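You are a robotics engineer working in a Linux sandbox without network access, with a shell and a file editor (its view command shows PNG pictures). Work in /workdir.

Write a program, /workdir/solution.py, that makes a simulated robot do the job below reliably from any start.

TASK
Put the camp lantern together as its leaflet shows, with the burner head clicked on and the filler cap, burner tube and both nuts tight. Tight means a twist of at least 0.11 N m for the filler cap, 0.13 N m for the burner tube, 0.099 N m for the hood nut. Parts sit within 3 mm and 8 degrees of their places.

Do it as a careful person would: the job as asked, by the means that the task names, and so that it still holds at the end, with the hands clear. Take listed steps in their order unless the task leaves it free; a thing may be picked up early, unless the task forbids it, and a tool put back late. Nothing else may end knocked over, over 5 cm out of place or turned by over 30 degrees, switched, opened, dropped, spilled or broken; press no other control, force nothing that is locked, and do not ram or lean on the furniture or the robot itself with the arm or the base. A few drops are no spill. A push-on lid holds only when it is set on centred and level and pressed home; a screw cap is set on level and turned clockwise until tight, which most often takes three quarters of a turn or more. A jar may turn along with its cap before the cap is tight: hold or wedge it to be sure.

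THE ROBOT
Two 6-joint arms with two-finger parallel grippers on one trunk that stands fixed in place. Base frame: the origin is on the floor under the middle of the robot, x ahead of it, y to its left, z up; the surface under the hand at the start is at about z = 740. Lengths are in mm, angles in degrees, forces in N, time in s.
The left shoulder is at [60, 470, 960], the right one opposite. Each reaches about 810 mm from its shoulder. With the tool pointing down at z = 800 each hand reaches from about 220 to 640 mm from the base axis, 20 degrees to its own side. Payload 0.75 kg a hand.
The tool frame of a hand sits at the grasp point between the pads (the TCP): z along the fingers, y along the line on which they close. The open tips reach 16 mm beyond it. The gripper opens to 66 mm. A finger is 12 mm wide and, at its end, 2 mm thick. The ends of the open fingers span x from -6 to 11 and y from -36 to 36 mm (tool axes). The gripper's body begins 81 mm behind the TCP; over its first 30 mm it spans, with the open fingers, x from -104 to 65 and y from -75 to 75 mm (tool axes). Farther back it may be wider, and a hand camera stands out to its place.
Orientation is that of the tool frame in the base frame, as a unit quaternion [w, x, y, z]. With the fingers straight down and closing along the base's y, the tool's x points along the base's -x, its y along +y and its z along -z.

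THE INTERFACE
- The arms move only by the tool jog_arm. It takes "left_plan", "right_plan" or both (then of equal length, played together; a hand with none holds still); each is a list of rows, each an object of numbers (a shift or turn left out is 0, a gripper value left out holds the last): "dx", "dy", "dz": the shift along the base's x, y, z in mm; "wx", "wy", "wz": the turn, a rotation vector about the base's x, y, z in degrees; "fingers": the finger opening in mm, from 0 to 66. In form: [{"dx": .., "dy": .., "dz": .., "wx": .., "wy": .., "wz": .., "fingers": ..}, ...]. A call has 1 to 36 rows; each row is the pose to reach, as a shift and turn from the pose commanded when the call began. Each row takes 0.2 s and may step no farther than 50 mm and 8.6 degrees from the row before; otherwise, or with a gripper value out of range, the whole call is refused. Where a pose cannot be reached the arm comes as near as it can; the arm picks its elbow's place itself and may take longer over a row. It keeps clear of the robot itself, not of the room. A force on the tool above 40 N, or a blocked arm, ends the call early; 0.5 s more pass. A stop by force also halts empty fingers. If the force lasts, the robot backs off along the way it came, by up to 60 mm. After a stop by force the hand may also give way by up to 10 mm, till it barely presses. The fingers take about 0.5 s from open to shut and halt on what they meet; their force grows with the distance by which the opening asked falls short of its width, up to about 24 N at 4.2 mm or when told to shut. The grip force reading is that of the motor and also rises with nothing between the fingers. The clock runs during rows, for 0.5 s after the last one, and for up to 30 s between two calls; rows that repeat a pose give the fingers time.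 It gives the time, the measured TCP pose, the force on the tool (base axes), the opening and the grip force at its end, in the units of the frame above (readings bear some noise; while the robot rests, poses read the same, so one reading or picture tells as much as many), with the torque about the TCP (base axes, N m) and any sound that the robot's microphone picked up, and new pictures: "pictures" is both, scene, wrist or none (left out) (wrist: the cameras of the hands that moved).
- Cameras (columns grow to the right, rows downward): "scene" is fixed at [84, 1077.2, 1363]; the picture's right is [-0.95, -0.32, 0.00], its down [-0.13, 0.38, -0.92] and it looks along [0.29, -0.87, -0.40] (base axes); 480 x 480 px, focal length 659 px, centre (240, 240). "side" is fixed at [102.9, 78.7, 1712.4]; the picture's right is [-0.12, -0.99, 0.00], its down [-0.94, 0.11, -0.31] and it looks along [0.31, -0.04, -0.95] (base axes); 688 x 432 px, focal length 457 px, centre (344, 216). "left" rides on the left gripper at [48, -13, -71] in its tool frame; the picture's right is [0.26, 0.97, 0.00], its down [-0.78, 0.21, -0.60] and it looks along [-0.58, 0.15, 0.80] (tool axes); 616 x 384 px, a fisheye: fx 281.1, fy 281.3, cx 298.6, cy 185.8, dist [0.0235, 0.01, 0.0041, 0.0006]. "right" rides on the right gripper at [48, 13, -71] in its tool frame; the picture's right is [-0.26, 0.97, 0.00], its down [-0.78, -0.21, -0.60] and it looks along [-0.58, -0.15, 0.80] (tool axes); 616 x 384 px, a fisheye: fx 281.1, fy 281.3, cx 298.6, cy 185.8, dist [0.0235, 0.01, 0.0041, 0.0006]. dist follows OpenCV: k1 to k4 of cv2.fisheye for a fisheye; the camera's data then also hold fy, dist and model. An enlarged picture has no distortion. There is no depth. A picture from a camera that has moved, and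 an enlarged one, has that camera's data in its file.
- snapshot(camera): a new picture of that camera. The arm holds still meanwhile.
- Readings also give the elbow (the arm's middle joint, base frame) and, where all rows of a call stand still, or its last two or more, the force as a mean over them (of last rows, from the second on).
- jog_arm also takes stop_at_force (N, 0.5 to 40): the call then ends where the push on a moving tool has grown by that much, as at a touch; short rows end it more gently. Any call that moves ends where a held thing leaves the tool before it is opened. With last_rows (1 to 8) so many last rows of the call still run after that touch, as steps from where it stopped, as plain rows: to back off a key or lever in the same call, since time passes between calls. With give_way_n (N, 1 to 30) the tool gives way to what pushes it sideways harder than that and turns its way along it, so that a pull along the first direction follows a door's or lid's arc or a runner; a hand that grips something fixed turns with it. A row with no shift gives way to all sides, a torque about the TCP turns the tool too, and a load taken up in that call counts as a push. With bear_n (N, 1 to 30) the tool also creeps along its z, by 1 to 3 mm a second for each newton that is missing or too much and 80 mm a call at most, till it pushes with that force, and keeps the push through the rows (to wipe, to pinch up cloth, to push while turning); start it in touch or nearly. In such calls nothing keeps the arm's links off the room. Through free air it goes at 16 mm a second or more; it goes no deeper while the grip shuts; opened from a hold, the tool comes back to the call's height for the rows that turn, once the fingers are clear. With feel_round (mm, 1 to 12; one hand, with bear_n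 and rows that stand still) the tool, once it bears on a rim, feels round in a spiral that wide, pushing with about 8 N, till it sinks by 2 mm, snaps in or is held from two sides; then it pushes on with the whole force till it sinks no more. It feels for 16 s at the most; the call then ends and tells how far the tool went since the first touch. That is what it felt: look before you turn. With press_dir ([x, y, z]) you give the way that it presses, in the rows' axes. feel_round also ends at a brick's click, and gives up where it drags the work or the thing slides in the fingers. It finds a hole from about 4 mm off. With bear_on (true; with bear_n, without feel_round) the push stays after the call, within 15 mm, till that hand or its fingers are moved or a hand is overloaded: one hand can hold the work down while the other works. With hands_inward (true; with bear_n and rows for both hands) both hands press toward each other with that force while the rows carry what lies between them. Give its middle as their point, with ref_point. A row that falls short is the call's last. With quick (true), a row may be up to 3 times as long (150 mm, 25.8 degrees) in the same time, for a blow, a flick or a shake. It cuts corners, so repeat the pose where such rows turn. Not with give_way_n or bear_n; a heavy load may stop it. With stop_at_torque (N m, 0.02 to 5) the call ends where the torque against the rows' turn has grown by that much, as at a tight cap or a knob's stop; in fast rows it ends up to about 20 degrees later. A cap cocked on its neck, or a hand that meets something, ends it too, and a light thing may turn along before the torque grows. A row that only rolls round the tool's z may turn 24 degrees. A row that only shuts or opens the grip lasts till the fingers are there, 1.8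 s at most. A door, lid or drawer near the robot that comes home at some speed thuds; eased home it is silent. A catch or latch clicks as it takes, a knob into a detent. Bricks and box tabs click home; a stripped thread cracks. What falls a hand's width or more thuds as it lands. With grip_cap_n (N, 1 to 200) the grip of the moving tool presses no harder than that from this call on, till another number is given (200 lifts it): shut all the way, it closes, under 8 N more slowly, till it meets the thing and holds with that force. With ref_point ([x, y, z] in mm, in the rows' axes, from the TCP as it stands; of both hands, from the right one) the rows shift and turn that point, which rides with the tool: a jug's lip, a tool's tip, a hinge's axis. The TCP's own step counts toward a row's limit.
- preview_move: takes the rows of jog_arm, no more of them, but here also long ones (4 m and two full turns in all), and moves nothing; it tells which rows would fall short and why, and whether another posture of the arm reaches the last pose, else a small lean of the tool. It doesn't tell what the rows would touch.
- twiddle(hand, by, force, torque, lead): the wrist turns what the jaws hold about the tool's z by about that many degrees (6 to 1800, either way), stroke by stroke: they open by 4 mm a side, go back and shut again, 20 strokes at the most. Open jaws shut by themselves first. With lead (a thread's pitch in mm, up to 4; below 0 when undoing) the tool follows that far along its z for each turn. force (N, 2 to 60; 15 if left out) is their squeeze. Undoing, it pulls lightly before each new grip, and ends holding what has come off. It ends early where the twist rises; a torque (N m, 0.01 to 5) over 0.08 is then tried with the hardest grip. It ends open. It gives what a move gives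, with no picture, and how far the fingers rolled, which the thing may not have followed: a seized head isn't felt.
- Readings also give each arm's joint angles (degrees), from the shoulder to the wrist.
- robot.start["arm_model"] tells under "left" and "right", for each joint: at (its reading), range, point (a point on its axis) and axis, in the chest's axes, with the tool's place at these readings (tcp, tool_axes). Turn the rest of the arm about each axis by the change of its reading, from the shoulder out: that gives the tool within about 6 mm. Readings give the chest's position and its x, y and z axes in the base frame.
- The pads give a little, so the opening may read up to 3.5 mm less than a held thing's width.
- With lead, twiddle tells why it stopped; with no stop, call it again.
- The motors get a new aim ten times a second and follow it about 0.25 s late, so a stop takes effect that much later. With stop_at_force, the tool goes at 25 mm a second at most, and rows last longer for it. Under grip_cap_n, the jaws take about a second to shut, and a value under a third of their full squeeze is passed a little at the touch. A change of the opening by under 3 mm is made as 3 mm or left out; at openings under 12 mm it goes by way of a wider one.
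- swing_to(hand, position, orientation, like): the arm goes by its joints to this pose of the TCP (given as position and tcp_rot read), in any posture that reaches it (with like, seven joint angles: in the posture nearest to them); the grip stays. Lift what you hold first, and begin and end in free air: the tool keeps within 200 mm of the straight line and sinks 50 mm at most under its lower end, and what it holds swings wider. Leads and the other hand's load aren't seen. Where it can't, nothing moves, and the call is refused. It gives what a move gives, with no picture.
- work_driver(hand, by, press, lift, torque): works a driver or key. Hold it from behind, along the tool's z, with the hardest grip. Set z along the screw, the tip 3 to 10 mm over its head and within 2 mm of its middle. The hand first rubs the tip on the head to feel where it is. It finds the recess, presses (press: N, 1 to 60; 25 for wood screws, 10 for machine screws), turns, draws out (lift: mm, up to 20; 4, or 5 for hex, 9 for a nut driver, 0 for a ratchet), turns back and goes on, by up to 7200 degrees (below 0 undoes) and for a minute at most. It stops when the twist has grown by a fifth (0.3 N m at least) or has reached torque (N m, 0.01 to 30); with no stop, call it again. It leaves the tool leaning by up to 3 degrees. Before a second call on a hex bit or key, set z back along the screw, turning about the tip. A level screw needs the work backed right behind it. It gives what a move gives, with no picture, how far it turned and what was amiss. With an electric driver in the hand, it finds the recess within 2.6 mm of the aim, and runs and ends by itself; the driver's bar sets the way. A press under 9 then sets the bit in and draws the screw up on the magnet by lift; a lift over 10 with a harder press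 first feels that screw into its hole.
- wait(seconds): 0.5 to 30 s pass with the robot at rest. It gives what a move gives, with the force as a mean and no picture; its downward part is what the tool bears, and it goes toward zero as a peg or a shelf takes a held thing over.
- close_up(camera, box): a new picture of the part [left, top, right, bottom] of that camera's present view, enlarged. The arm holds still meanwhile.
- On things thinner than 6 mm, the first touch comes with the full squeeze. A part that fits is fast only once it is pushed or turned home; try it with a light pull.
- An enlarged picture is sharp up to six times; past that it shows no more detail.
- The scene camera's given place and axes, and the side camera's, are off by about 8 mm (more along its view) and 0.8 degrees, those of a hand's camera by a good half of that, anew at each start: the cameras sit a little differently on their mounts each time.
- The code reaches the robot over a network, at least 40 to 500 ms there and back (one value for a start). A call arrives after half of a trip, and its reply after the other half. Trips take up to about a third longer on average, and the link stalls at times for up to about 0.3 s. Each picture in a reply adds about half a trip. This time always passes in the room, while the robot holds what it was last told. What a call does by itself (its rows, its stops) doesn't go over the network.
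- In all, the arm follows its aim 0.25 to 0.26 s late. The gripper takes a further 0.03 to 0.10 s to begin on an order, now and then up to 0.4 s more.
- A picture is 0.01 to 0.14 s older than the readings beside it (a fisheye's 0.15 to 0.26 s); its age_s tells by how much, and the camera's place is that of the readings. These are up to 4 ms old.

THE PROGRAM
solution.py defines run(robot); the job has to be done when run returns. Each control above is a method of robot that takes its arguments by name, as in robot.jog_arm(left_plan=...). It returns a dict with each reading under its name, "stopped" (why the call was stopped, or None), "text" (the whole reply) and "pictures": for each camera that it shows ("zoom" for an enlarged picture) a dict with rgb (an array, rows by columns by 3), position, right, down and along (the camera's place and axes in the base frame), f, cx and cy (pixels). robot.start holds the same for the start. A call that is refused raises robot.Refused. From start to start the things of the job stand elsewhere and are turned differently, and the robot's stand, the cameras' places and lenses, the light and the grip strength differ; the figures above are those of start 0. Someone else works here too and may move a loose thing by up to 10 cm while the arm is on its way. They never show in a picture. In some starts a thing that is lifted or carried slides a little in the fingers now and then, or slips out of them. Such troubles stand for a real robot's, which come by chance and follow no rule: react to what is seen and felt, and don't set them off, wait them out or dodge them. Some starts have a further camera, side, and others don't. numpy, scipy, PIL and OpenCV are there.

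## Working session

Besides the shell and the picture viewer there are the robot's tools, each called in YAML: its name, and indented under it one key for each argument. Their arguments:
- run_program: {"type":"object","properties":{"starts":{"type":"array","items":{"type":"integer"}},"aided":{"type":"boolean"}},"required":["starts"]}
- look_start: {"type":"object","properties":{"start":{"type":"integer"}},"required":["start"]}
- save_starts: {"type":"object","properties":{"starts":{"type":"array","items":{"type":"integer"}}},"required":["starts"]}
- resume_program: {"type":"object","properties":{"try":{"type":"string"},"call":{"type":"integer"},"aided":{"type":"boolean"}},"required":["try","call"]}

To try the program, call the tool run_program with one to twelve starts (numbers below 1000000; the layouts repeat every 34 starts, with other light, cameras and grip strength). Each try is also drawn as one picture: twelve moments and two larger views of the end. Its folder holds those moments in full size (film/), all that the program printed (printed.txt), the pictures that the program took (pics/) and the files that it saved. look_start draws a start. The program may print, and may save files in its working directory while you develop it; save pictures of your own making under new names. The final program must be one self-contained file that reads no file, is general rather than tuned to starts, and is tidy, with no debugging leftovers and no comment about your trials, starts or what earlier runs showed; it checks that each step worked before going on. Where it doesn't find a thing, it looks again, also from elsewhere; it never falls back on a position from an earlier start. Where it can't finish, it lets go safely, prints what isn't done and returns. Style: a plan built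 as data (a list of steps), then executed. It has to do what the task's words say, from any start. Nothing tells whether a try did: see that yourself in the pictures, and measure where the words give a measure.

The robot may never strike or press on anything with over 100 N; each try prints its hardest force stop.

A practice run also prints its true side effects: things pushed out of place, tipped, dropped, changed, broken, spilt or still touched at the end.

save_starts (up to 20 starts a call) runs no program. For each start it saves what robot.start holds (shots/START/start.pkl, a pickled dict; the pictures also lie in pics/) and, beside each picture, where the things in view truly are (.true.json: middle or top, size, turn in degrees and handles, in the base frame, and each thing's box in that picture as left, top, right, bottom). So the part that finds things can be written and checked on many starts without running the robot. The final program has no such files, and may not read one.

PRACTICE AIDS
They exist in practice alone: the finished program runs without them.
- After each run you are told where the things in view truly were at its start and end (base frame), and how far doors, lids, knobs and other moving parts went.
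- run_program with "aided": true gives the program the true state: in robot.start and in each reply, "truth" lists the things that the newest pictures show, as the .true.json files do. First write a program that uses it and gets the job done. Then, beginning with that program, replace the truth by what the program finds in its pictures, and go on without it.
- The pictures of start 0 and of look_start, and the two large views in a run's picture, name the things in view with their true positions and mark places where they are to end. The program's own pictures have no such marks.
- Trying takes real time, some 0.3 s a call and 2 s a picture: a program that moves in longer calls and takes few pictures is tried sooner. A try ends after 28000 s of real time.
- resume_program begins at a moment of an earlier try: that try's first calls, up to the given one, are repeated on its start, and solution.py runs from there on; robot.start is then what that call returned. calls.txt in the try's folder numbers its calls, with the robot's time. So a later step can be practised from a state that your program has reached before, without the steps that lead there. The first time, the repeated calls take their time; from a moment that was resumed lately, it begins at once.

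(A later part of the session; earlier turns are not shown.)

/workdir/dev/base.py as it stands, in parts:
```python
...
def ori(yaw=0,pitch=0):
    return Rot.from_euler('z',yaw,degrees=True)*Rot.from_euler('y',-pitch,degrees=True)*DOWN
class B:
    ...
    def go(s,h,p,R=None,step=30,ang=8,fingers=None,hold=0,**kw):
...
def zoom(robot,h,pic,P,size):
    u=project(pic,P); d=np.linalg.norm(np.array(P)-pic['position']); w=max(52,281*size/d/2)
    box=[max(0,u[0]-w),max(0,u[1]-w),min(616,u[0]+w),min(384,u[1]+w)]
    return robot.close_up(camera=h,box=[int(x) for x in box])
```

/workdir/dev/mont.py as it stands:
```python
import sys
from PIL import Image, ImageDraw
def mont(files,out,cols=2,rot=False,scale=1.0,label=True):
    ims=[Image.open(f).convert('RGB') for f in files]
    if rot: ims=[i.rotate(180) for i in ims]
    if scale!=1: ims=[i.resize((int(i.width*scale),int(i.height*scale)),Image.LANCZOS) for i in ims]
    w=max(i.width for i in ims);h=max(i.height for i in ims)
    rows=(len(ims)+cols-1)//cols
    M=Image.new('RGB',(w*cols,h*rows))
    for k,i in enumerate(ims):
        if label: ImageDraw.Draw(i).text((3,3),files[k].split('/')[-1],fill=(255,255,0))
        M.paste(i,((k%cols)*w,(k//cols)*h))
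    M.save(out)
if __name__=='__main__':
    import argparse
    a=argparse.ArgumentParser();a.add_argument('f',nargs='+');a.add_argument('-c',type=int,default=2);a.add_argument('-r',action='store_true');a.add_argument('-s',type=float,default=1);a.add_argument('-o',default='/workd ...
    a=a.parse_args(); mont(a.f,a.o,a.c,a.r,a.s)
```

run_program:
  starts: [0]
  aided: true

```text
start 0: the program ran to its end; ended at 38 s after 26 calls; force stops 0; side effects: none; picture: runs/005_start0/film.png
truly, at the start (base frame, mm): pump plunger middle [328.0, 154.0, 770.0], turned -85.0 degrees; slotted collar middle [589.0, 296.0, 754.0], turned -55.0 degrees; lantern frame middle [396.0, -55.0, 782.0], turned -89.0 degrees; hard mantle middle [624.0, 165.0, 754.0], turned -100.0 degrees; glass globe middle [542.0, -259.0, 774.0], turned -75.0 degrees; lantern hood middle [575.0, -118.0, 748.0], turned -76.0 degrees; filler cap middle [333.0, 96.0, 774.0], turned -85.0 degrees; burner tube middle [338.0, 38.0, 781.0], turned -85.0 degrees; burner head middle [414.0, 44.0, 774.0], turned -85.0 degrees; hood nut middle [404.0, 160.0, 777.0], turned -85.0 degrees; hood nut middle [409.0, 102.0, 777.0], turned -85.0 degrees; drilled parts block middle [371.0, 99.0, 757.0], turned -85.0 degrees; lantern tank middle [523.0, 50.0, 789.0], turned -90.0 degrees
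truly, at the end (base frame, mm): pump plunger middle [328.0, 154.0, 770.0], turned -85.0 degrees; slotted collar middle [589.0, 296.0, 754.0], turned -55.0 degrees; lantern frame middle [396.0, -55.0, 782.0], turned -89.0 degrees; hard mantle middle [624.0, 165.0, 754.0], turned -100.0 degrees; glass globe middle [542.0, -259.0, 774.0], turned -75.0 degrees; lantern hood middle [575.0, -118.0, 748.0], turned -76.0 degrees; filler cap middle [333.0, 96.0, 774.0], turned -85.0 degrees; burner tube middle [338.0, 38.0, 781.0], turned -85.0 degrees; burner head middle [414.0, 44.0, 774.0], turned -85.0 degrees; hood nut middle [404.0, 160.0, 777.0], turned -85.0 degrees; hood nut middle [409.0, 102.0, 777.0], turned -85.0 degrees; friction plate middle [460.0, -388.0, 754.0], turned -76.0 degrees; friction plate middle [605.0, -388.0, 754.0], turned -62.0 degrees; long plate rest middle [460.0, -460.0, 746.0], turned -90.0 degrees; long plate rest middle [605.0, -460.0, 746.0], turned -90.0 degrees; friction plate middle [460.0, -532.0, 754.0], turned -90.0 degrees
right cmd [ 600.  -90. 1020.] err [-3.9 -1.2 -3.7] [0.2 1.1 0.4] F [-11.8, -8.9, -3.7] None [38.4, 41.1, 0.0, 43.3, -11.9, 60.5, 20.8]
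right cmd [ 400. -200. 1020.] err [  3.3   0.7 -10.4] [-0.1  0.8  0.3] F [8.4, 7.1, 1.4] None [38.0, 16.1, 0.0, 78.2, 0.5, 86.4, 37.7]
left cmd [490.  80. 900.] err [-4.4  3.8 -0.8] [-0.   0.8 -0.1] F [-7.3, 6.4, -1.1] None [44.1, 39.1, 0.0, 62.9, -6.0, 64.9, 26.0]
left cmd [470.  90. 850.] err [-1.2  1.8 -9.3] [3.4 5.7 1.9] F [4.3, -5.4, -4.1] None [44.0, 29.8, 0.0, 103.2, -43.4, 5.0, 48.2]
left cmd [440. 100. 870.] err [-0.4  0.5  6.6] [1.  3.8 1.6] F [-7.1, 7.4, -0.3] None [43.5, 43.2, 0.0, 58.8, 2.0, 81.5, 44.8]
left cmd [370. 100. 870.] err [ 2.5  1.4 -7.9] [2.6 5.4 1.9] F [7.1, -6.5, -1.6] None [48.7, 35.5, 0.0, 75.8, 2.5, 74.2, 49.9]
left cmd [570. 260. 850.] err [-4.6 -0.7  6.7] [0.3 5.  2. ] F [-8.7, 3.9, -0.1] None [23.6, 42.1, 0.0, 64.8, -2.7, 68.9, 26.5]
left cmd [ 400.  260. 1000.] err [ 7.9 -2.1 -2.6] [1.5 5.3 2.2] F [7.8, -3.0, 1.3] None [30.6, 13.6, 0.0, 84.3, 1.5, 87.4, 32.7]
right cmd [390. -90. 900.] err [-2.4 -6.   6.4] [ 0.8  0.5 -0.4] F [-1.6, -1.9, 1.6] None [50.5, 25.7, 0.0, 84.0, -4.9, 61.5, 32.9]
right cmd [ 540. -150.  860.] err [-6.8 -2.7  1.3] [0.2 1.  0.4] F [-8.4, -6.5, 0.3] None [35.4, 37.0, 0.0, 75.3, -5.7, 49.2, 18.0]
right cmd [ 500. -270.  860.] err [ -3.5  -0.3 -10.1] [-0.   2.1  0.5] F [9.2, 3.4, -2.0] None [24.8, 23.2, 0.0, 101.9, -1.0, 37.0, 5.1]
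```

```bash
cd /workdir; ls runs/005_start0/pics/*zoom.png; python3 dev/mont.py -r $(ls runs/005_start0/pics/*zoom.png | head -6) -o dev/m1.png -c 3 -s 0.9;  python3 dev/mont.py -r $(ls runs/005_start0/pics/*zoom.png | tail -n +7) -o dev/m2.png -c 3 -s 0.8
```

```text
runs/005_start0/pics/002_zoom.png
runs/005_start0/pics/003_zoom.png
runs/005_start0/pics/004_zoom.png
runs/005_start0/pics/008_zoom.png
runs/005_start0/pics/011_zoom.png
runs/005_start0/pics/013_zoom.png
runs/005_start0/pics/014_zoom.png
runs/005_start0/pics/017_zoom.png
runs/005_start0/pics/018_zoom.png
runs/005_start0/pics/019_zoom.png
runs/005_start0/pics/021_zoom.png
runs/005_start0/pics/023_zoom.png
runs/005_start0/pics/027_zoom.png
runs/005_start0/pics/029_zoom.png
runs/005_start0/pics/032_zoom.png
```

View /workdir/dev/m1.png

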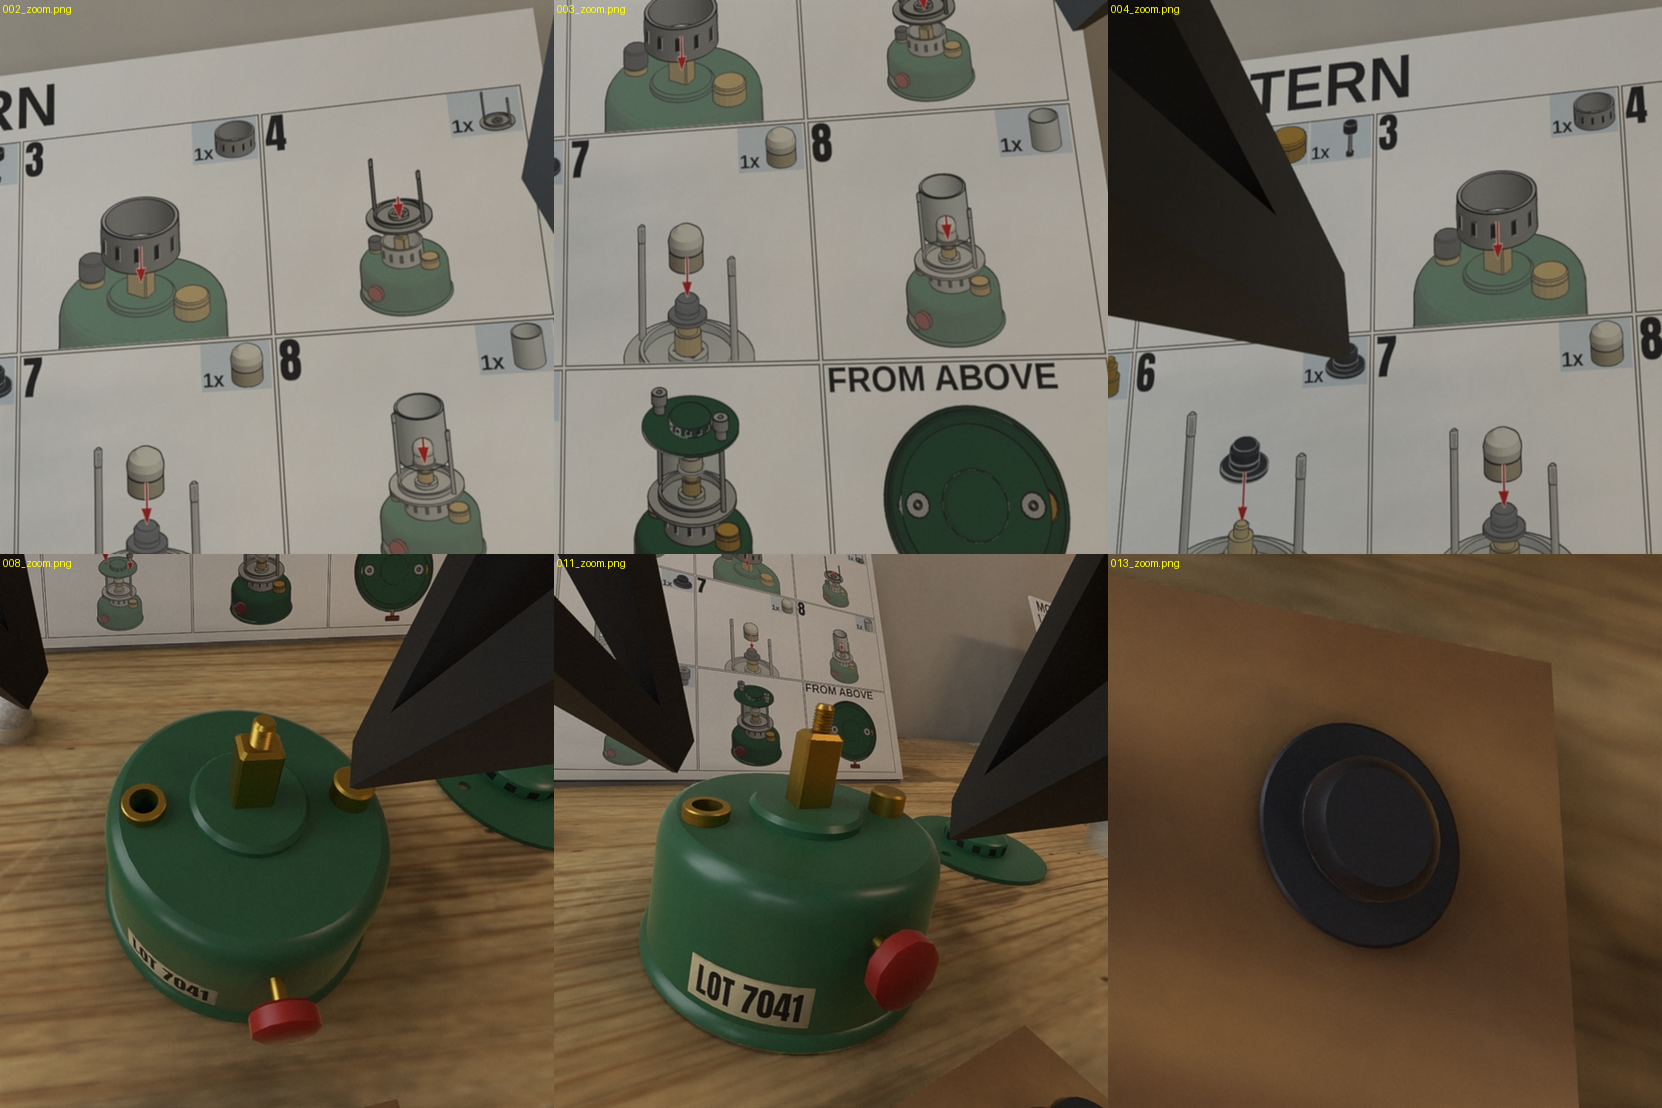

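View /workdir/dev/m2.png

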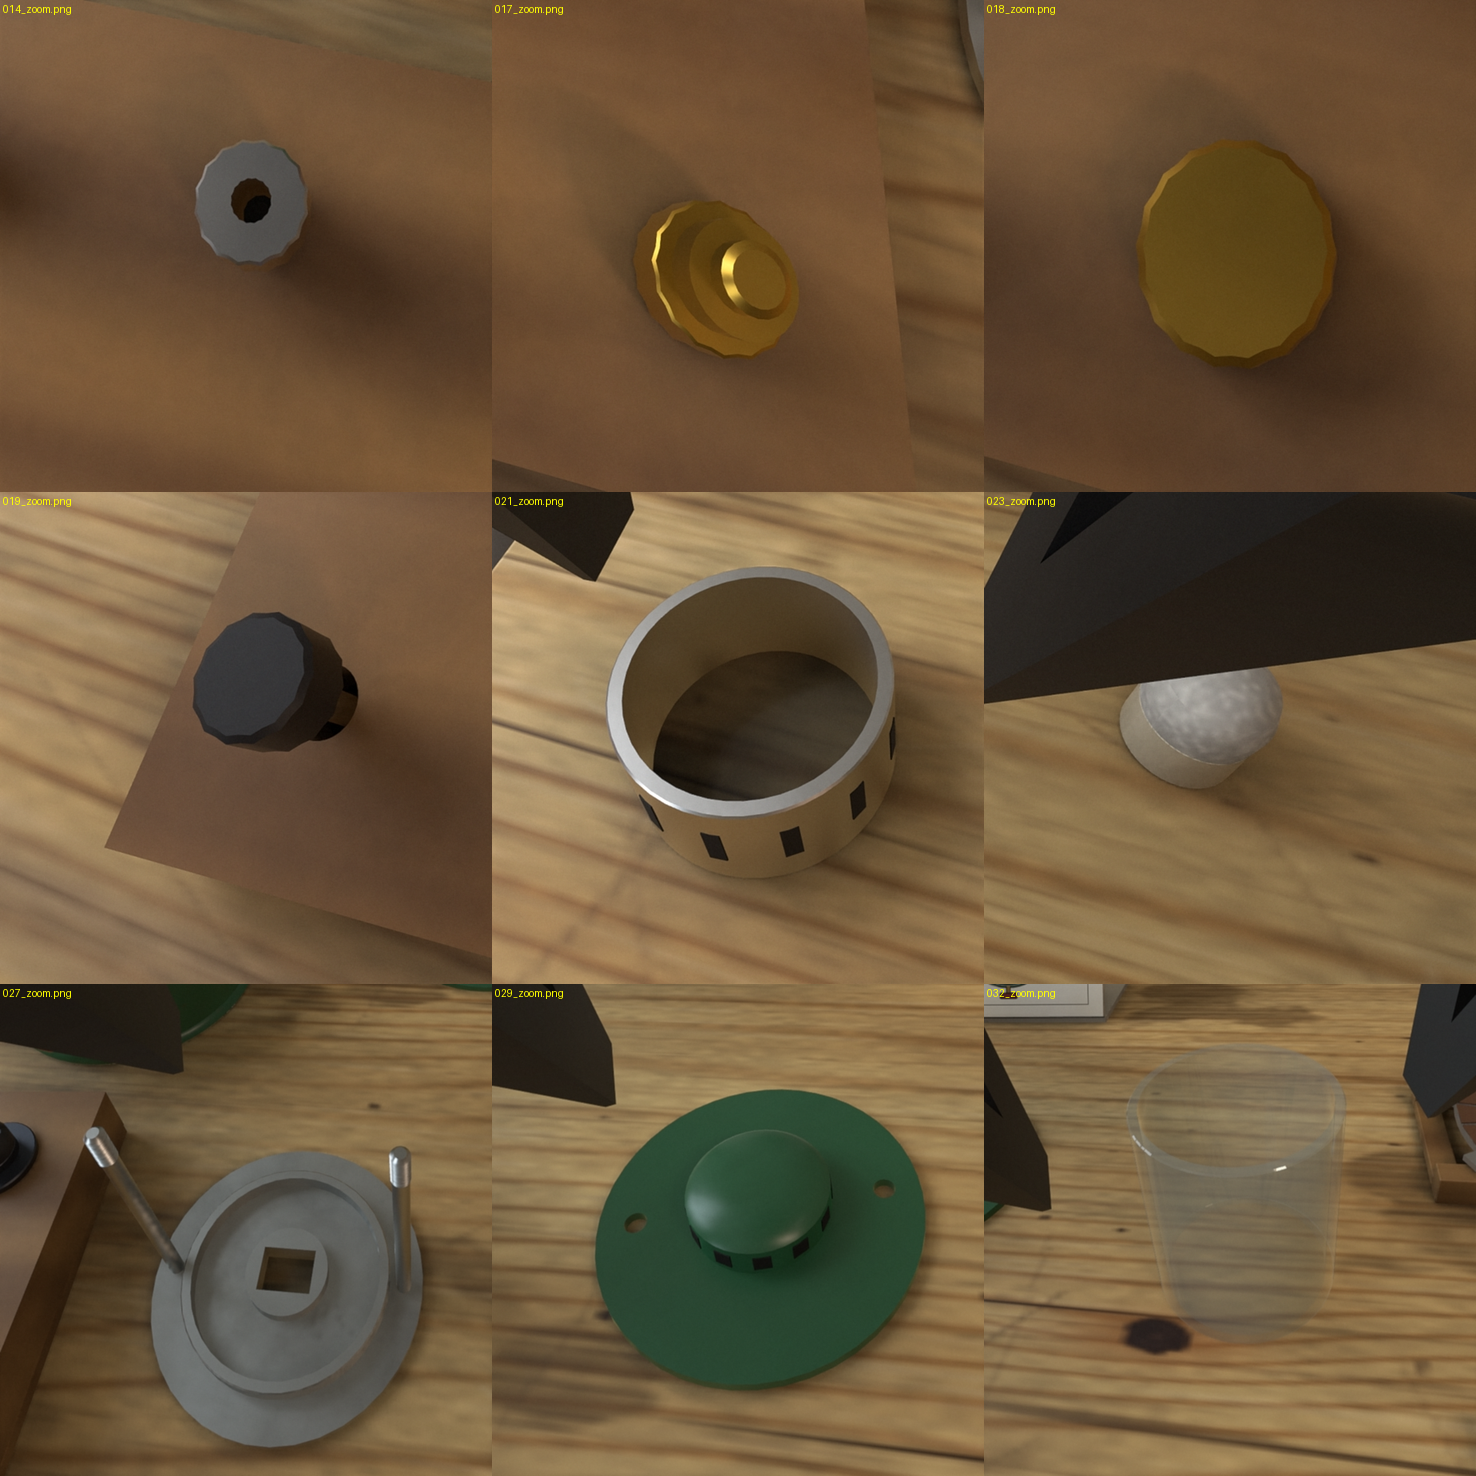

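```bash
cd /workdir; python3 - <<'E'
import json,glob,collections
S=collections.defaultdict(set)
for f in glob.glob('shots/*/pics/*.true.json'):
    for t in json.load(open(f))['things']:
        S[t['name']].add((tuple(t['size']),tuple(t['foot_top_z']),t['tilt'],tuple(sorted(set(t)-{'box'}))))
for k,v in S.items(): print(k,v)
E
python3 - <<'E'
from PIL import Image
import sys
sys.path.insert(0,'/workdir/dev')
from mont import mont
mont([f'/workdir/shots/{s}/pics/000_side.png' for s in range(1,13)],'/workdir/dev/m.png',3,scale=0.85)
E
```

```text
pump plunger {((18.0, 18.0, 50.0), (745.0, 795.0), 0, ('centre', 'foot_top_z', 'name', 'size', 'tilt', 'yaw'))}
slotted collar {((54.0, 54.0, 28.0), (740.0, 768.0), 0, ('centre', 'foot_top_z', 'name', 'size', 'tilt', 'yaw'))}
lantern frame {((84.0, 84.0, 85.0), (740.0, 825.0), 0, ('centre', 'foot_top_z', 'name', 'size', 'tilt', 'yaw'))}
hard mantle {((24.0, 24.0, 27.0), (740.0, 767.0), 0, ('centre', 'foot_top_z', 'name', 'size', 'tilt', 'yaw'))}
glass globe {((58.0, 58.0, 68.0), (740.0, 808.0), 0, ('centre', 'foot_top_z', 'name', 'size', 'tilt', 'yaw'))}
lantern hood {((94.0, 94.0, 16.0), (740.0, 756.0), 0, ('centre', 'foot_top_z', 'name', 'size', 'tilt', 'yaw'))}
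filler cap {((24.0, 24.0, 14.0), (767.0, 781.0), 0, ('centre', 'foot_top_z', 'name', 'size', 'tilt', 'yaw'))}
burner tube {((18.0, 18.0, 28.0), (767.0, 795.0), 0, ('centre', 'foot_top_z', 'name', 'size', 'tilt', 'yaw'))}
burner head {((26.0, 26.0, 14.0), (767.0, 781.0), 0, ('centre', 'foot_top_z', 'name', 'size', 'tilt', 'yaw'))}
hood nut {((16.0, 15.0, 21.0), (767.0, 788.0), 0, ('centre', 'foot_top_z', 'name', 'size', 'tilt', 'yaw'))}
lantern tank {((116.0, 130.0, 98.0), (740.0, 838.0), 0, ('centre', 'foot_top_z', 'name', 'size', 'tilt', 'yaw'))}
drilled parts block {((170.0, 130.0, 34.0), (740.0, 774.0), 0, ('centre', 'foot_top_z', 'name', 'size', 'tilt', 'yaw'))}
friction plate {((115.0, 115.0, 4.0), (752.0, 755.0), 0, ('centre', 'foot_top_z', 'name', 'size', 'tilt', 'yaw'))}
```

View /workdir/dev/m.png

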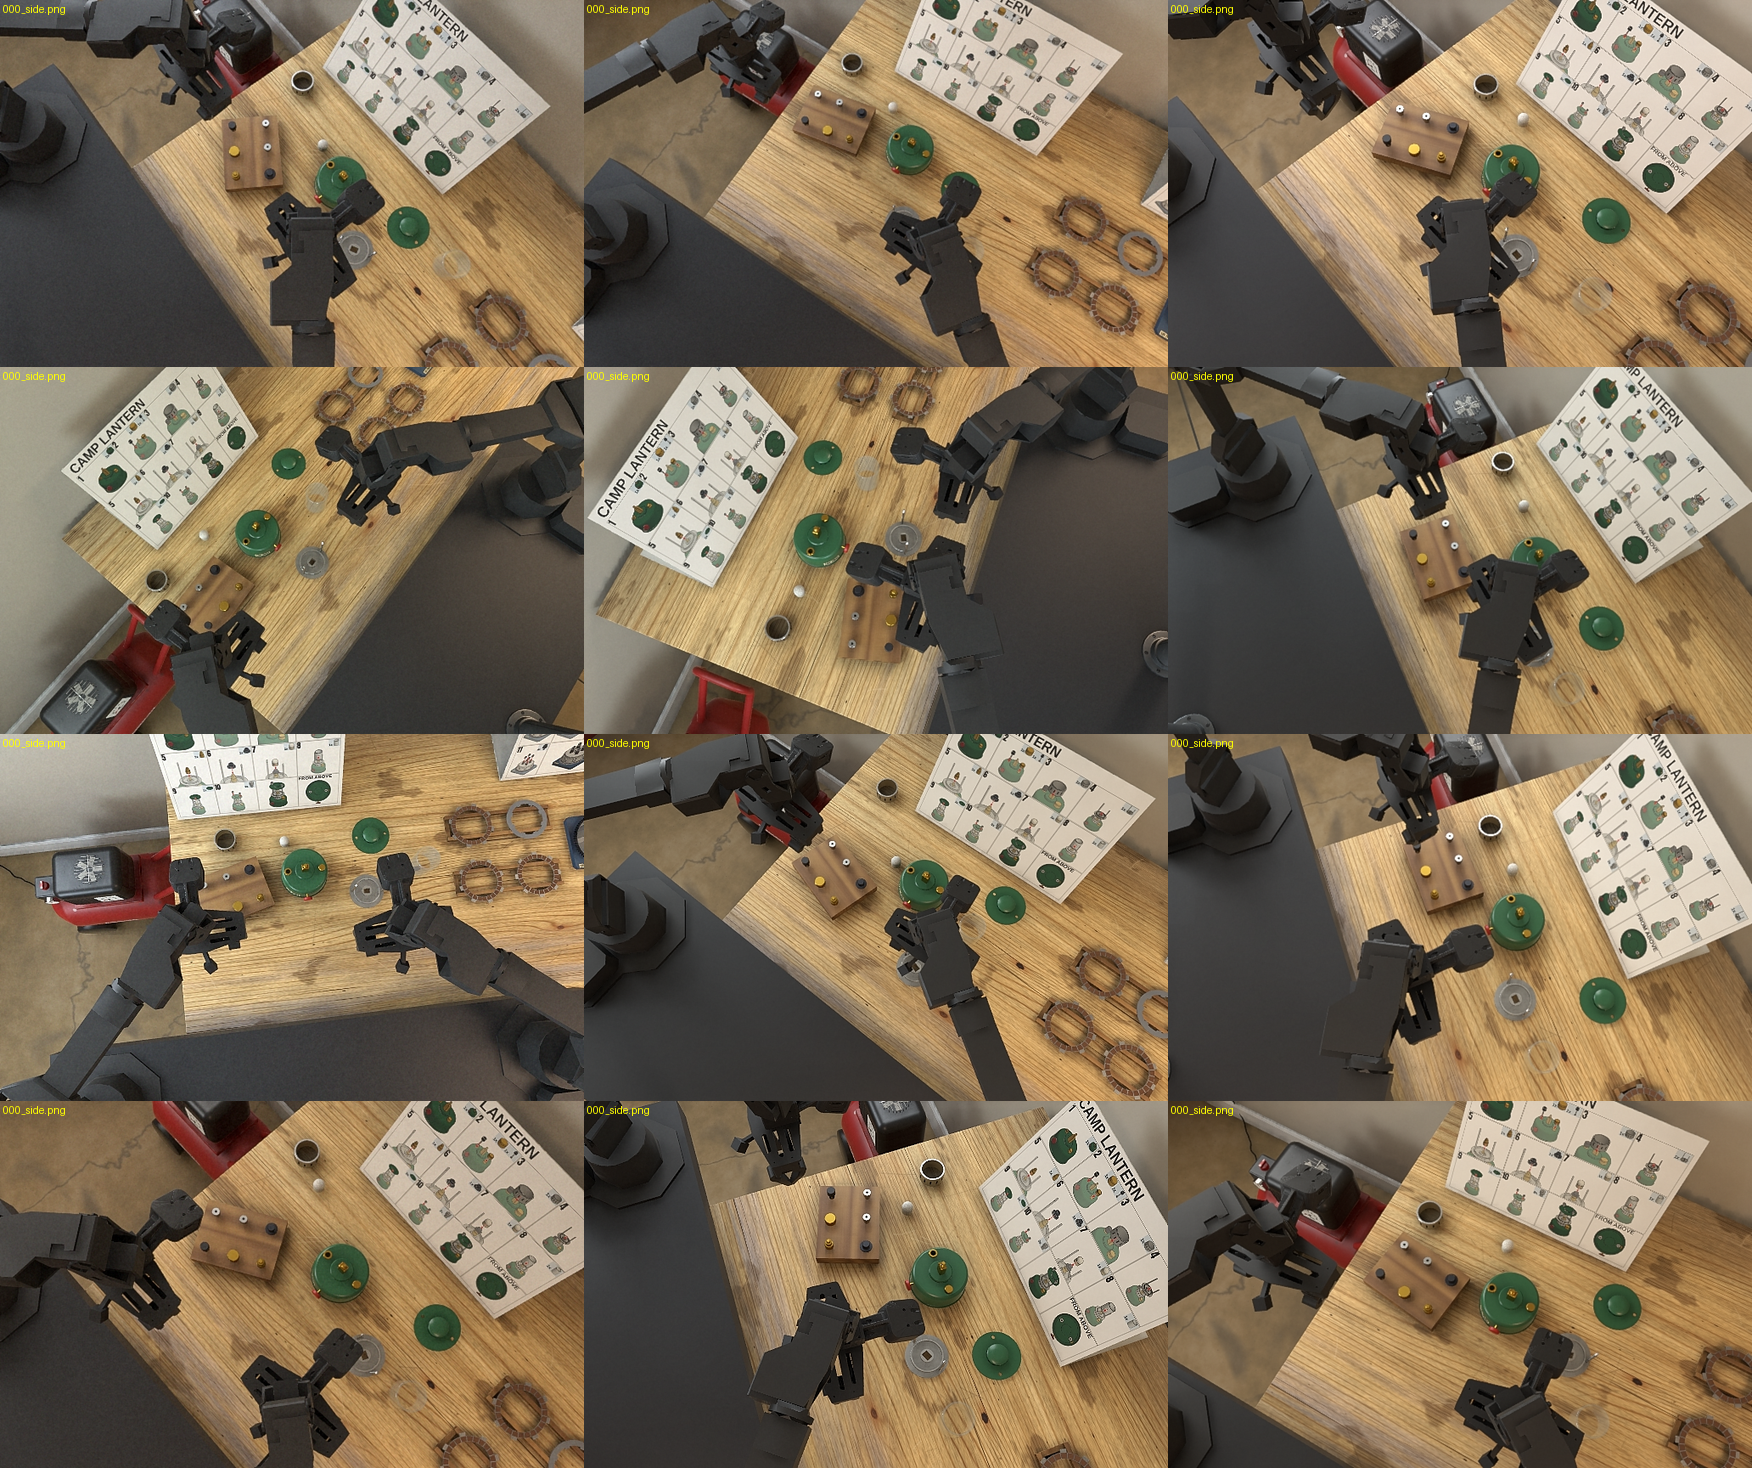

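```bash
cd /workdir; cat dev/base.py > solution.py; cat >> solution.py <<'E'
def tank(r):
    return [t for t in r.get('truth',[]) if t['name']=='lantern tank']
def run(robot):
    b=B(robot)
    r=b.go('right',[300,-250,1050],ori(0,0))
    r=b.go('left',[500,50,900],ori(0,30),pictures='wrist')
    r=b.go('left',[523,50,860],ori(0,30),step=10,pictures='wrist')
    r=b.go('left',[523,50,828],ori(0,30),step=10,pictures='wrist')
    zoom(robot,'left',r['pictures']['left'],[523,50,815],100)
    r=b.go('left',[523,50,828],ori(0,30),fingers=0,hold=3,pictures='wrist')
    print(r['text'])
    zoom(robot,'left',r['pictures']['left'],[523,50,815],100)
    r=b.go('left',[523,50,870],ori(0,30),step=5,hold=3,pictures='both')
    print(r['text'],tank(r))
    r=b.go('left',[523,-20,870],ori(0,30),step=5,hold=3,pictures='both')
    print(r['text'],tank(r))
    r=b.go('left',[523,-20,825],ori(0,30),step=5,hold=3,pictures='both')
    print(r['text'],tank(r))
    r=b.go('left',[523,-20,825],ori(0,30),fingers=66,hold=3,pictures='both')
    r=b.go('left',[480,0,925],ori(0,30),pictures='both')
    print(r['text'],tank(r))
E
```

```text
(no output)
```

run_program:
  starts: [0]
  aided: true

```text
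start 0: the program ran to its end; ended at 29 s after 12 calls; force stops 0; side effects: none; picture: runs/006_start0/film.png
truly, at the start (base frame, mm): pump plunger middle [328.0, 154.0, 770.0], turned -85.0 degrees; slotted collar middle [589.0, 296.0, 754.0], turned -55.0 degrees; lantern frame middle [396.0, -55.0, 782.0], turned -89.0 degrees; hard mantle middle [624.0, 165.0, 754.0], turned -100.0 degrees; glass globe middle [542.0, -259.0, 774.0], turned -75.0 degrees; lantern hood middle [575.0, -118.0, 748.0], turned -76.0 degrees; filler cap middle [333.0, 96.0, 774.0], turned -85.0 degrees; burner tube middle [338.0, 38.0, 781.0], turned -85.0 degrees; burner head middle [414.0, 44.0, 774.0], turned -85.0 degrees; hood nut middle [404.0, 160.0, 777.0], turned -85.0 degrees; hood nut middle [409.0, 102.0, 777.0], turned -85.0 degrees; drilled parts block middle [371.0, 99.0, 757.0], turned -85.0 degrees; lantern tank middle [523.0, 50.0, 789.0], turned -90.0 degrees
truly, at the end (base frame, mm): pump plunger middle [328.0, 154.0, 770.0], turned -85.0 degrees; slotted collar middle [589.0, 296.0, 754.0], turned -55.0 degrees; lantern frame middle [396.0, -55.0, 782.0], turned -89.0 degrees; hard mantle middle [624.0, 165.0, 754.0], turned -100.0 degrees; glass globe middle [542.0, -259.0, 774.0], turned -75.0 degrees; lantern hood middle [575.0, -118.0, 748.0], turned -76.0 degrees; filler cap middle [333.0, 96.0, 774.0], turned -85.0 degrees; burner tube middle [338.0, 38.0, 781.0], turned -85.0 degrees; burner head middle [414.0, 44.0, 774.0], turned -85.0 degrees; hood nut middle [404.0, 160.0, 777.0], turned -85.0 degrees; hood nut middle [409.0, 102.0, 777.0], turned -85.0 degrees; lantern tank middle [523.0, -13.0, 789.0], turned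 -90.0 degrees; drilled parts block middle [371.0, 99.0, 757.0], turned -85.0 degrees; lantern leaflet middle [793.0, 55.0, 873.0], turned -89.0 degrees; friction plate middle [460.0, -388.0, 754.0], turned -76.0 degrees; long plate rest middle [460.0, -460.0, 746.0], turned -90.0 degrees
[1.0, 0.0, -0.0001], [0.0, 1.0, 0.0], [0.0001, 0.0, 1.0]] [{'name': 'lantern tank', 'centre': [520.0, -9.0, 811.0], 'size': [116.0, 130.0, 98.0], 'yaw': -90.0, 'tilt': 2, 'foot_top_z': [760.0, 862.0]}]
left cmd [523. -20. 825.] err [-2.1  8.   1.5] [-0.  -0.3 -0.7] F [3.2, -4.6, 9.2] None [53.2, 68.8, 0.0, 23.9, -25.2, 69.8, 57.6]
time: 23.8
left_position: [520.9, -12.0, 826.5]
left_tcp_rot: [0.261, 0.006, 0.965, -0.002]
left_contact_force: [3.2, -4.6, 9.2]
left_mean force: [2.62, -5.1, 9.63]
left_torque: [0.05, 0.15, 0.08]
left_finger_gap: 16.0
left_grip_force: 24.2
left_joint angles: [53.2, 68.8, 0.0, 23.9, -25.2, 69.8, 57.6]
left_elbow: [240.9, 228.9, 1013.0]
right_position: [301.0, -249.2, 1050.8]
right_tcp_rot: [-0.004, 0.002, 1.0, -0.001]
right_contact_force: [1.8, 2.1, 0.6]
right_mean force: [2.05, 1.89, 0.18]
right_torque: [-0.05, 0.03, 0.01]
right_finger_gap: 65.9
right_grip_force: 0.2
right_joint angles: [42.3, -5.9, 0.0, 98.6, 0.3, 87.7, 42.5]
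right_elbow: [81.1, -451.2, 1264.9]
left joints allow a turn about the tool's z of: [230.0, -110.0]
chest position: [-0.3, 0.2, 960.0]
chest axes: [[1.0, 0.0, 0.0003], [0.0, 1.0, -0.0001], [-0.0003, 0.0001, 1.0]] [{'name': 'lantern tank', 'centre': [523.0, -13.0, 789.0], 'size': [116.0, 130.0, 98.0], 'yaw': -90.0, 'tilt': 0, 'foot_top_z': [740.0, 838.0]}]
left cmd [523. -20. 825.] err [-2.   8.2  2.4] [ 0.  -0.2 -0.5] F [4.5, -6.1, 0.7] None [53.1, 68.9, 0.0, 23.4, -25.1, 70.1, 57.6]
left cmd [480.   0. 925.] err [ -1.4   8.3 -23.9] [ 1.3  1.4 -1. ] F [8.4, -12.4, -0.4] None [55.1, 49.6, 0.0, 46.6, -25.3, 69.1, 59.9]
time: 28.8
left_position: [478.6, 8.3, 901.1]
left_tcp_rot: [0.247, 0.011, 0.969, 0.009]
left_contact_force: [8.4, -12.4, -0.4]
left_torque: [-0.15, -0.05, -0.09]
left_finger_gap: 65.9
left_grip_force: 0.1
left_joint angles: [55.1, 49.6, 0.0, 46.6, -25.3, 69.1, 59.9]
left_elbow: [213.1, 250.9, 1109.0]
right_position: [301.1, -249.2, 1051.0]
right_tcp_rot: [-0.004, 0.002, 1.0, 0.0]
right_contact_force: [1.8, 2.4, -0.3]
right_torque: [-0.02, 0.01, 0.02]
right_finger_gap: 65.9
right_grip_force: 0.0
right_joint angles: [42.3, -5.9, 0.0, 98.6, 0.3, 87.7, 42.5]
right_elbow: [81.1, -451.2, 1264.9]
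left joints allow a turn about the tool's z of: [230.0, -110.0]
chest position: [-0.1, 0.1, 960.0]
chest axes: [[1.0, 0.0, 0.0], [0.0, 1.0, 0.0], [0.0, 0.0, 1.0]] [{'name': 'lantern tank', 'centre': [523.0, -13.0, 789.0], 'size': [116.0, 130.0, 98.0], 'yaw': -90.0, 'tilt': 0, 'foot_top_z': [740.0, 838.0]}]
```

```bash
cd /workdir; grep -E "^left cmd|mean force|lantern tank" runs/006_start0/printed.txt | grep -v right_ | cut -c1-250; python3 dev/mont.py -r runs/006_start0/pics/*zoom.png -o dev/m1.png -c 2
```

```text
left cmd [500.  50. 900.] err [-4.8  2.6 -3. ] [ 0.2  0.7 -0.4] F [-6.8, 7.7, -0.5] None [51.0, 42.2, 0.0, 61.5, -26.1, 59.7, 60.6]
left cmd [523.  50. 860.] err [-5.3  1.5 -2.8] [ 0.1  0.7 -0.2] F [-7.8, 7.6, 1.1] None [49.3, 48.4, 0.0, 57.8, -26.3, 56.7, 60.4]
left cmd [523.  50. 828.] err [-2.9 -0.4  2.5] [-0.4  0.1 -0.3] F [1.2, -2.5, 3.0] None [49.3, 50.6, 0.0, 59.0, -27.7, 52.9, 62.5]
left cmd [523.  50. 828.] err [-3.1  0.7 -0.1] [-0.2  0.2 -0.3] F [-0.7, -1.6, 6.2] None [49.2, 50.8, 0.0, 59.1, -27.9, 52.8, 62.6]
left_mean force: [-0.67, -0.72, 5.24]
left cmd [523.  50. 870.] err [ -8.6   6.6 -37.2] [ 2.3  2.9 -0.3] F [-2.5, 4.1, -9.9] None [49.1, 50.8, 0.0, 57.3, -25.7, 57.6, 59.4]
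left_mean force: [-3.65, 3.73, -11.1]
chest axes: [[1.0, 0.0, -0.0001], [0.0, 1.0, 0.0], [0.0001, 0.0, 1.0]] [{'name': 'lantern tank', 'centre': [517.0, 57.0, 793.0], 'size': [116.0, 130.0, 98.0], 'yaw': -90.0, 'tilt': 3, 'foot_top_z': [741.0, 845.0]}]
left cmd [523. -20. 870.] err [ -6.9  11.6 -19.3] [ 1.1  1.6 -0.5] F [-6.4, 8.5, -7.3] None [53.1, 69.6, 0.0, 17.0, -23.4, 77.1, 54.2]
chest axes: [[1.0, 0.0, -0.0001], [0.0, 1.0, 0.0], [0.0001, 0.0, 1.0]] [{'name': 'lantern tank', 'centre': [520.0, -9.0, 811.0], 'size': [116.0, 130.0, 98.0], 'yaw': -90.0, 'tilt': 2, 'foot_top_z': [760.0, 862.0]}]
left cmd [523. -20. 825.] err [-2.1  8.   1.5] [-0.  -0.3 -0.7] F [3.2, -4.6, 9.2] None [53.2, 68.8, 0.0, 23.9, -25.2, 69.8, 57.6]
left_mean force: [2.62, -5.1, 9.63]
chest axes: [[1.0, 0.0, 0.0003], [0.0, 1.0, -0.0001], [-0.0003, 0.0001, 1.0]] [{'name': 'lantern tank', 'centre': [523.0, -13.0, 789.0], 'size': [116.0, 130.0, 98.0], 'yaw': -90.0, 'tilt': 0, 'foot_top_z': [740.0, 838.0]}]
left cmd [523. -20. 825.] err [-2.   8.2  2.4] [ 0.  -0.2 -0.5] F [4.5, -6.1, 0.7] None [53.1, 68.9, 0.0, 23.4, -25.1, 70.1, 57.6]
left cmd [480.   0. 925.] err [ -1.4   8.3 -23.9] [ 1.3  1.4 -1. ] F [8.4, -12.4, -0.4] None [55.1, 49.6, 0.0, 46.6, -25.3, 69.1, 59.9]
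chest axes: [[1.0, 0.0, 0.0], [0.0, 1.0, 0.0], [0.0, 0.0, 1.0]] [{'name': 'lantern tank', 'centre': [523.0, -13.0, 789.0], 'size': [116.0, 130.0, 98.0], 'yaw': -90.0, 'tilt': 0, 'foot_top_z': [740.0, 838.0]}]
```

View /workdir/dev/m1.png

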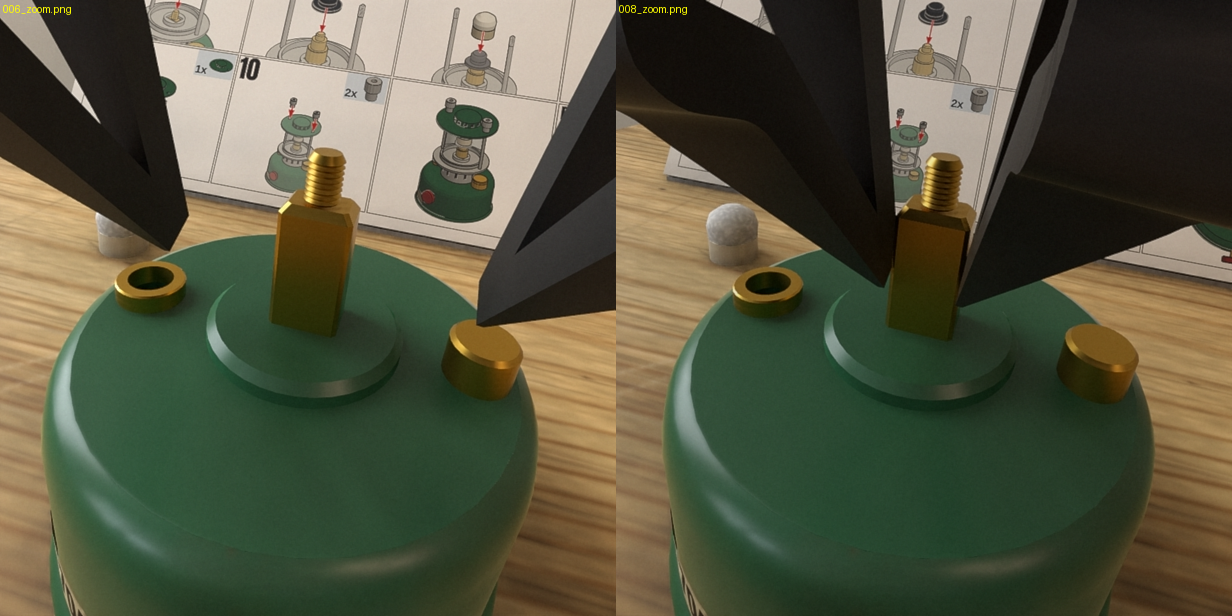

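```bash
cd /workdir; cat > dev/layouts.py <<'E'
import json,glob,pickle,numpy as np,cv2
def truth(s):
    T={}
    for f in glob.glob(f'/workdir/shots/{s}/pics/*.true.json'):
        for t in json.load(open(f))['things']:
            T[(t['name'],tuple(t['centre']))]=t
    return list(T.values())
def start(s): return pickle.load(open(f'/workdir/shots/{s}/start.pkl','rb'))
if __name__=='__main__':
    tiles=[]
    for s in [0,5,19,24,26,31,28,23,20,6,2,33]:
        p=start(s)['pictures']['side']
        xs=np.arange(820,120,-2.);ys=np.arange(500,-450,-2.)
        X,Y=np.meshgrid(xs,ys,indexing='ij')
        d=np.stack([X,Y,0*X+740],-1)-p['position']
        u=p['cx']+p['f']*(d@p['right'])/(d@p['along']);v=p['cy']+p['f']*(d@p['down'])/(d@p['along'])
        im=cv2.remap(p['rgb'],u.astype('f4'),v.astype('f4'),cv2.INTER_LINEAR)
        px=lambda x,y:(int((500-y)/2),int((820-x)/2))
        cv2.circle(im,px(60,470),280,(255,0,0),1);cv2.circle(im,px(60,-470),280,(0,0,255),1)
        for x in range(200,800,100): cv2.putText(im,str(x),(0,px(x,0)[1]+3),0,0.3,(0,255,255));cv2.line(im,(20,px(x,0)[1]),(470,px(x,0)[1]),(0,200,200),1)
        for y in range(-400,500,100): cv2.putText(im,str(y),(px(0,y)[0]-8,345),0,0.3,(0,255,255))
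        for t in truth(s):
            c=t['centre']
            if 'block' in t['name']:
                a=np.radians(t['yaw']);e1=np.array([np.cos(a),np.sin(a)])*85;e2=np.array([-np.sin(a),np.cos(a)])*65
                cv2.polylines(im,[np.array([px(*(np.array(c[:2])+i*e1+j*e2)) for i,j in((1,1),(1,-1),(-1,-1),(-1,1))])],True,(255,0,255))
            else: cv2.circle(im,px(*c[:2]),int(t['size'][0]/4),(255,0,255))
        cv2.putText(im,str(s),(440,20),0,0.6,(255,255,0))
        tiles.append(im)
    M=np.vstack([np.hstack(tiles[i:i+3]) for i in range(0,12,3)])
    cv2.imwrite('/workdir/dev/m.png',M[...,::-1])
E
python3 dev/layouts.py
```

```text
(no output)
```

View /workdir/dev/m.png

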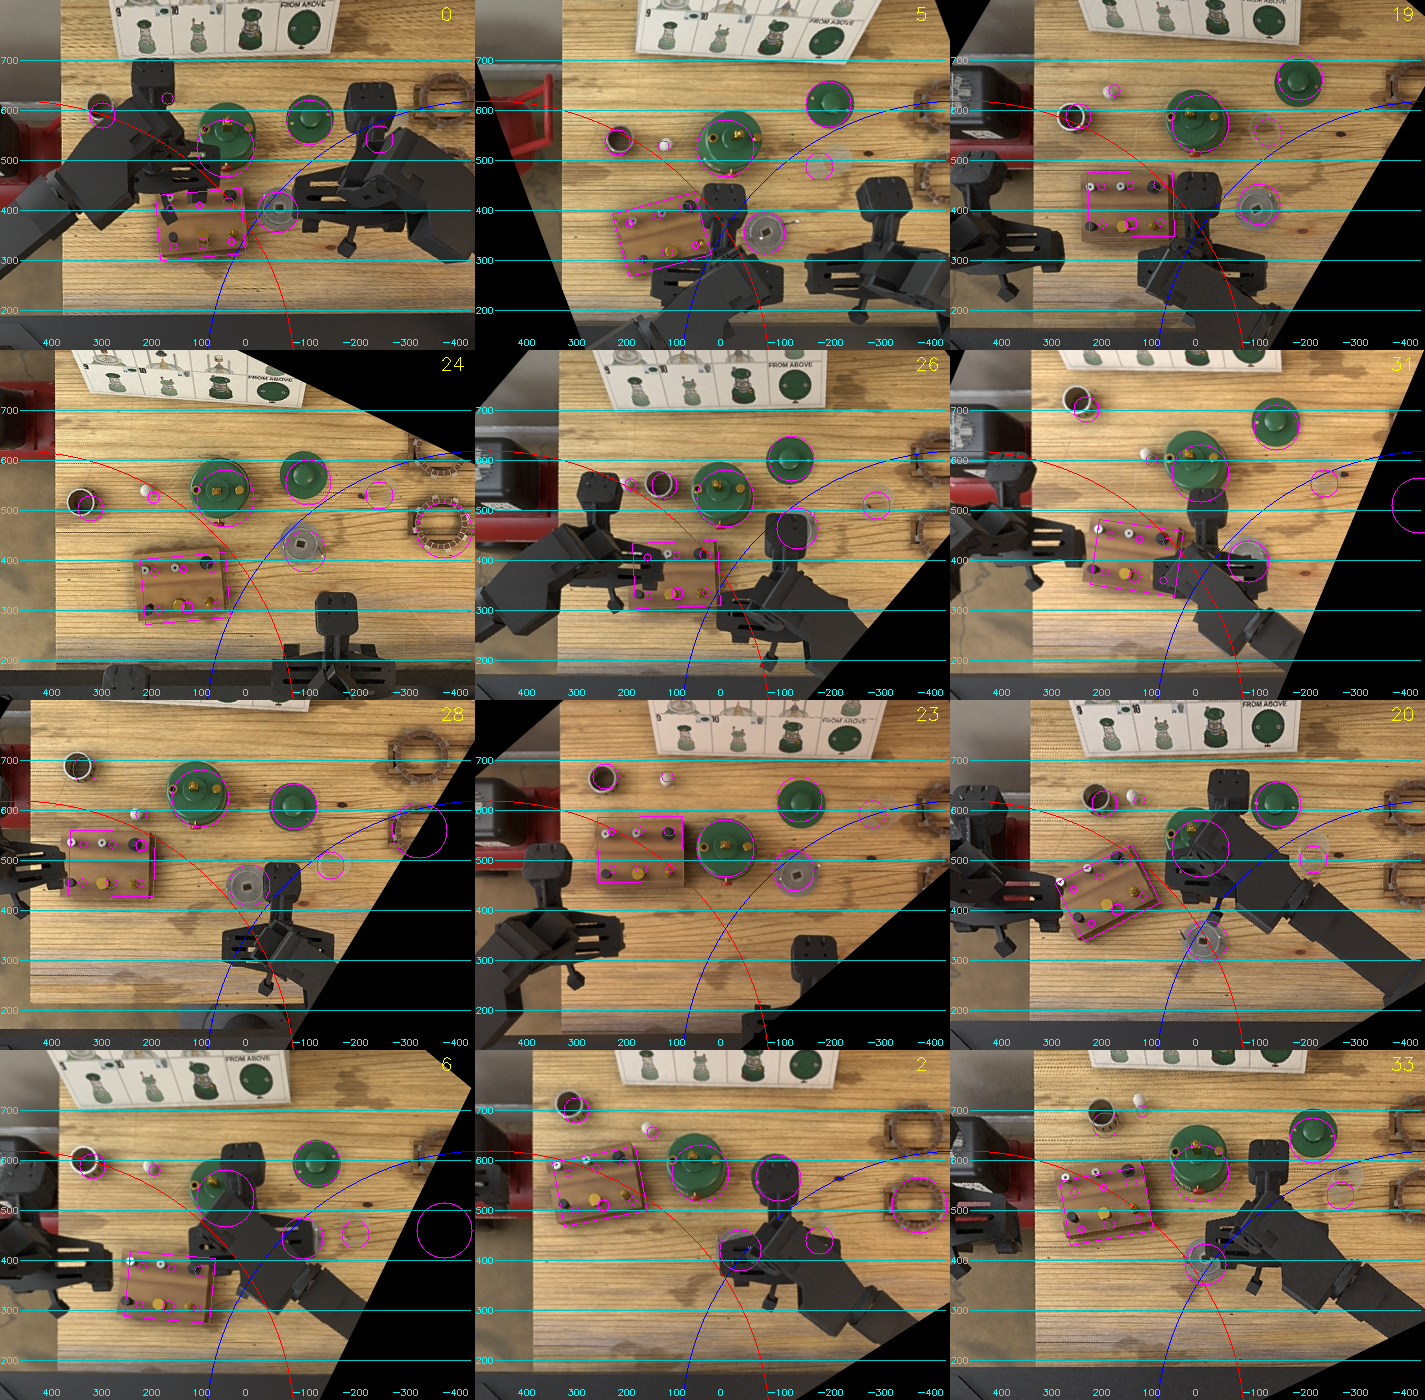

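```bash
cd /workdir; cat dev/base.py > solution.py; cat >> solution.py <<'E'
import pickle
def run(robot):
    b=B(robot); log=[]
    def go(p,R=None,**k):
        r=b.go('left',p,R,**k); log.append(dict(cmd=np.array(b.cmd['left'][0]),R=b.cmd['left'][1].as_matrix(),r={k:v for k,v in r.items() if k not in('pictures','truth','text')}))
    r=b.go('right',[300,-300,1050],ori(0,0))
    P=np.array([330,30,900.])
    go(P,ori(-30,0))
    for i in range(3): 
        r=robot.wait(seconds=1.0); print(r['left_position'],r['left_tcp_rot'])
    for ax in (2,0,1):
        e=np.eye(3)[ax]
        for d in list(range(2,21,2))+list(range(18,-21,-2))+list(range(-18,1,2)):
            go(P+e*d)
    for d in list(range(1,5))+list(range(3,-5,-1))+list(range(-3,1)):
        go(P,ori(-30+d,0))
    for d in list(range(1,5))+list(range(3,-5,-1))+list(range(-3,1)):
        go(P,ori(-30,d))
    pickle.dump(log,open('log.pkl','wb'))
E
```

```text
(no output)
```

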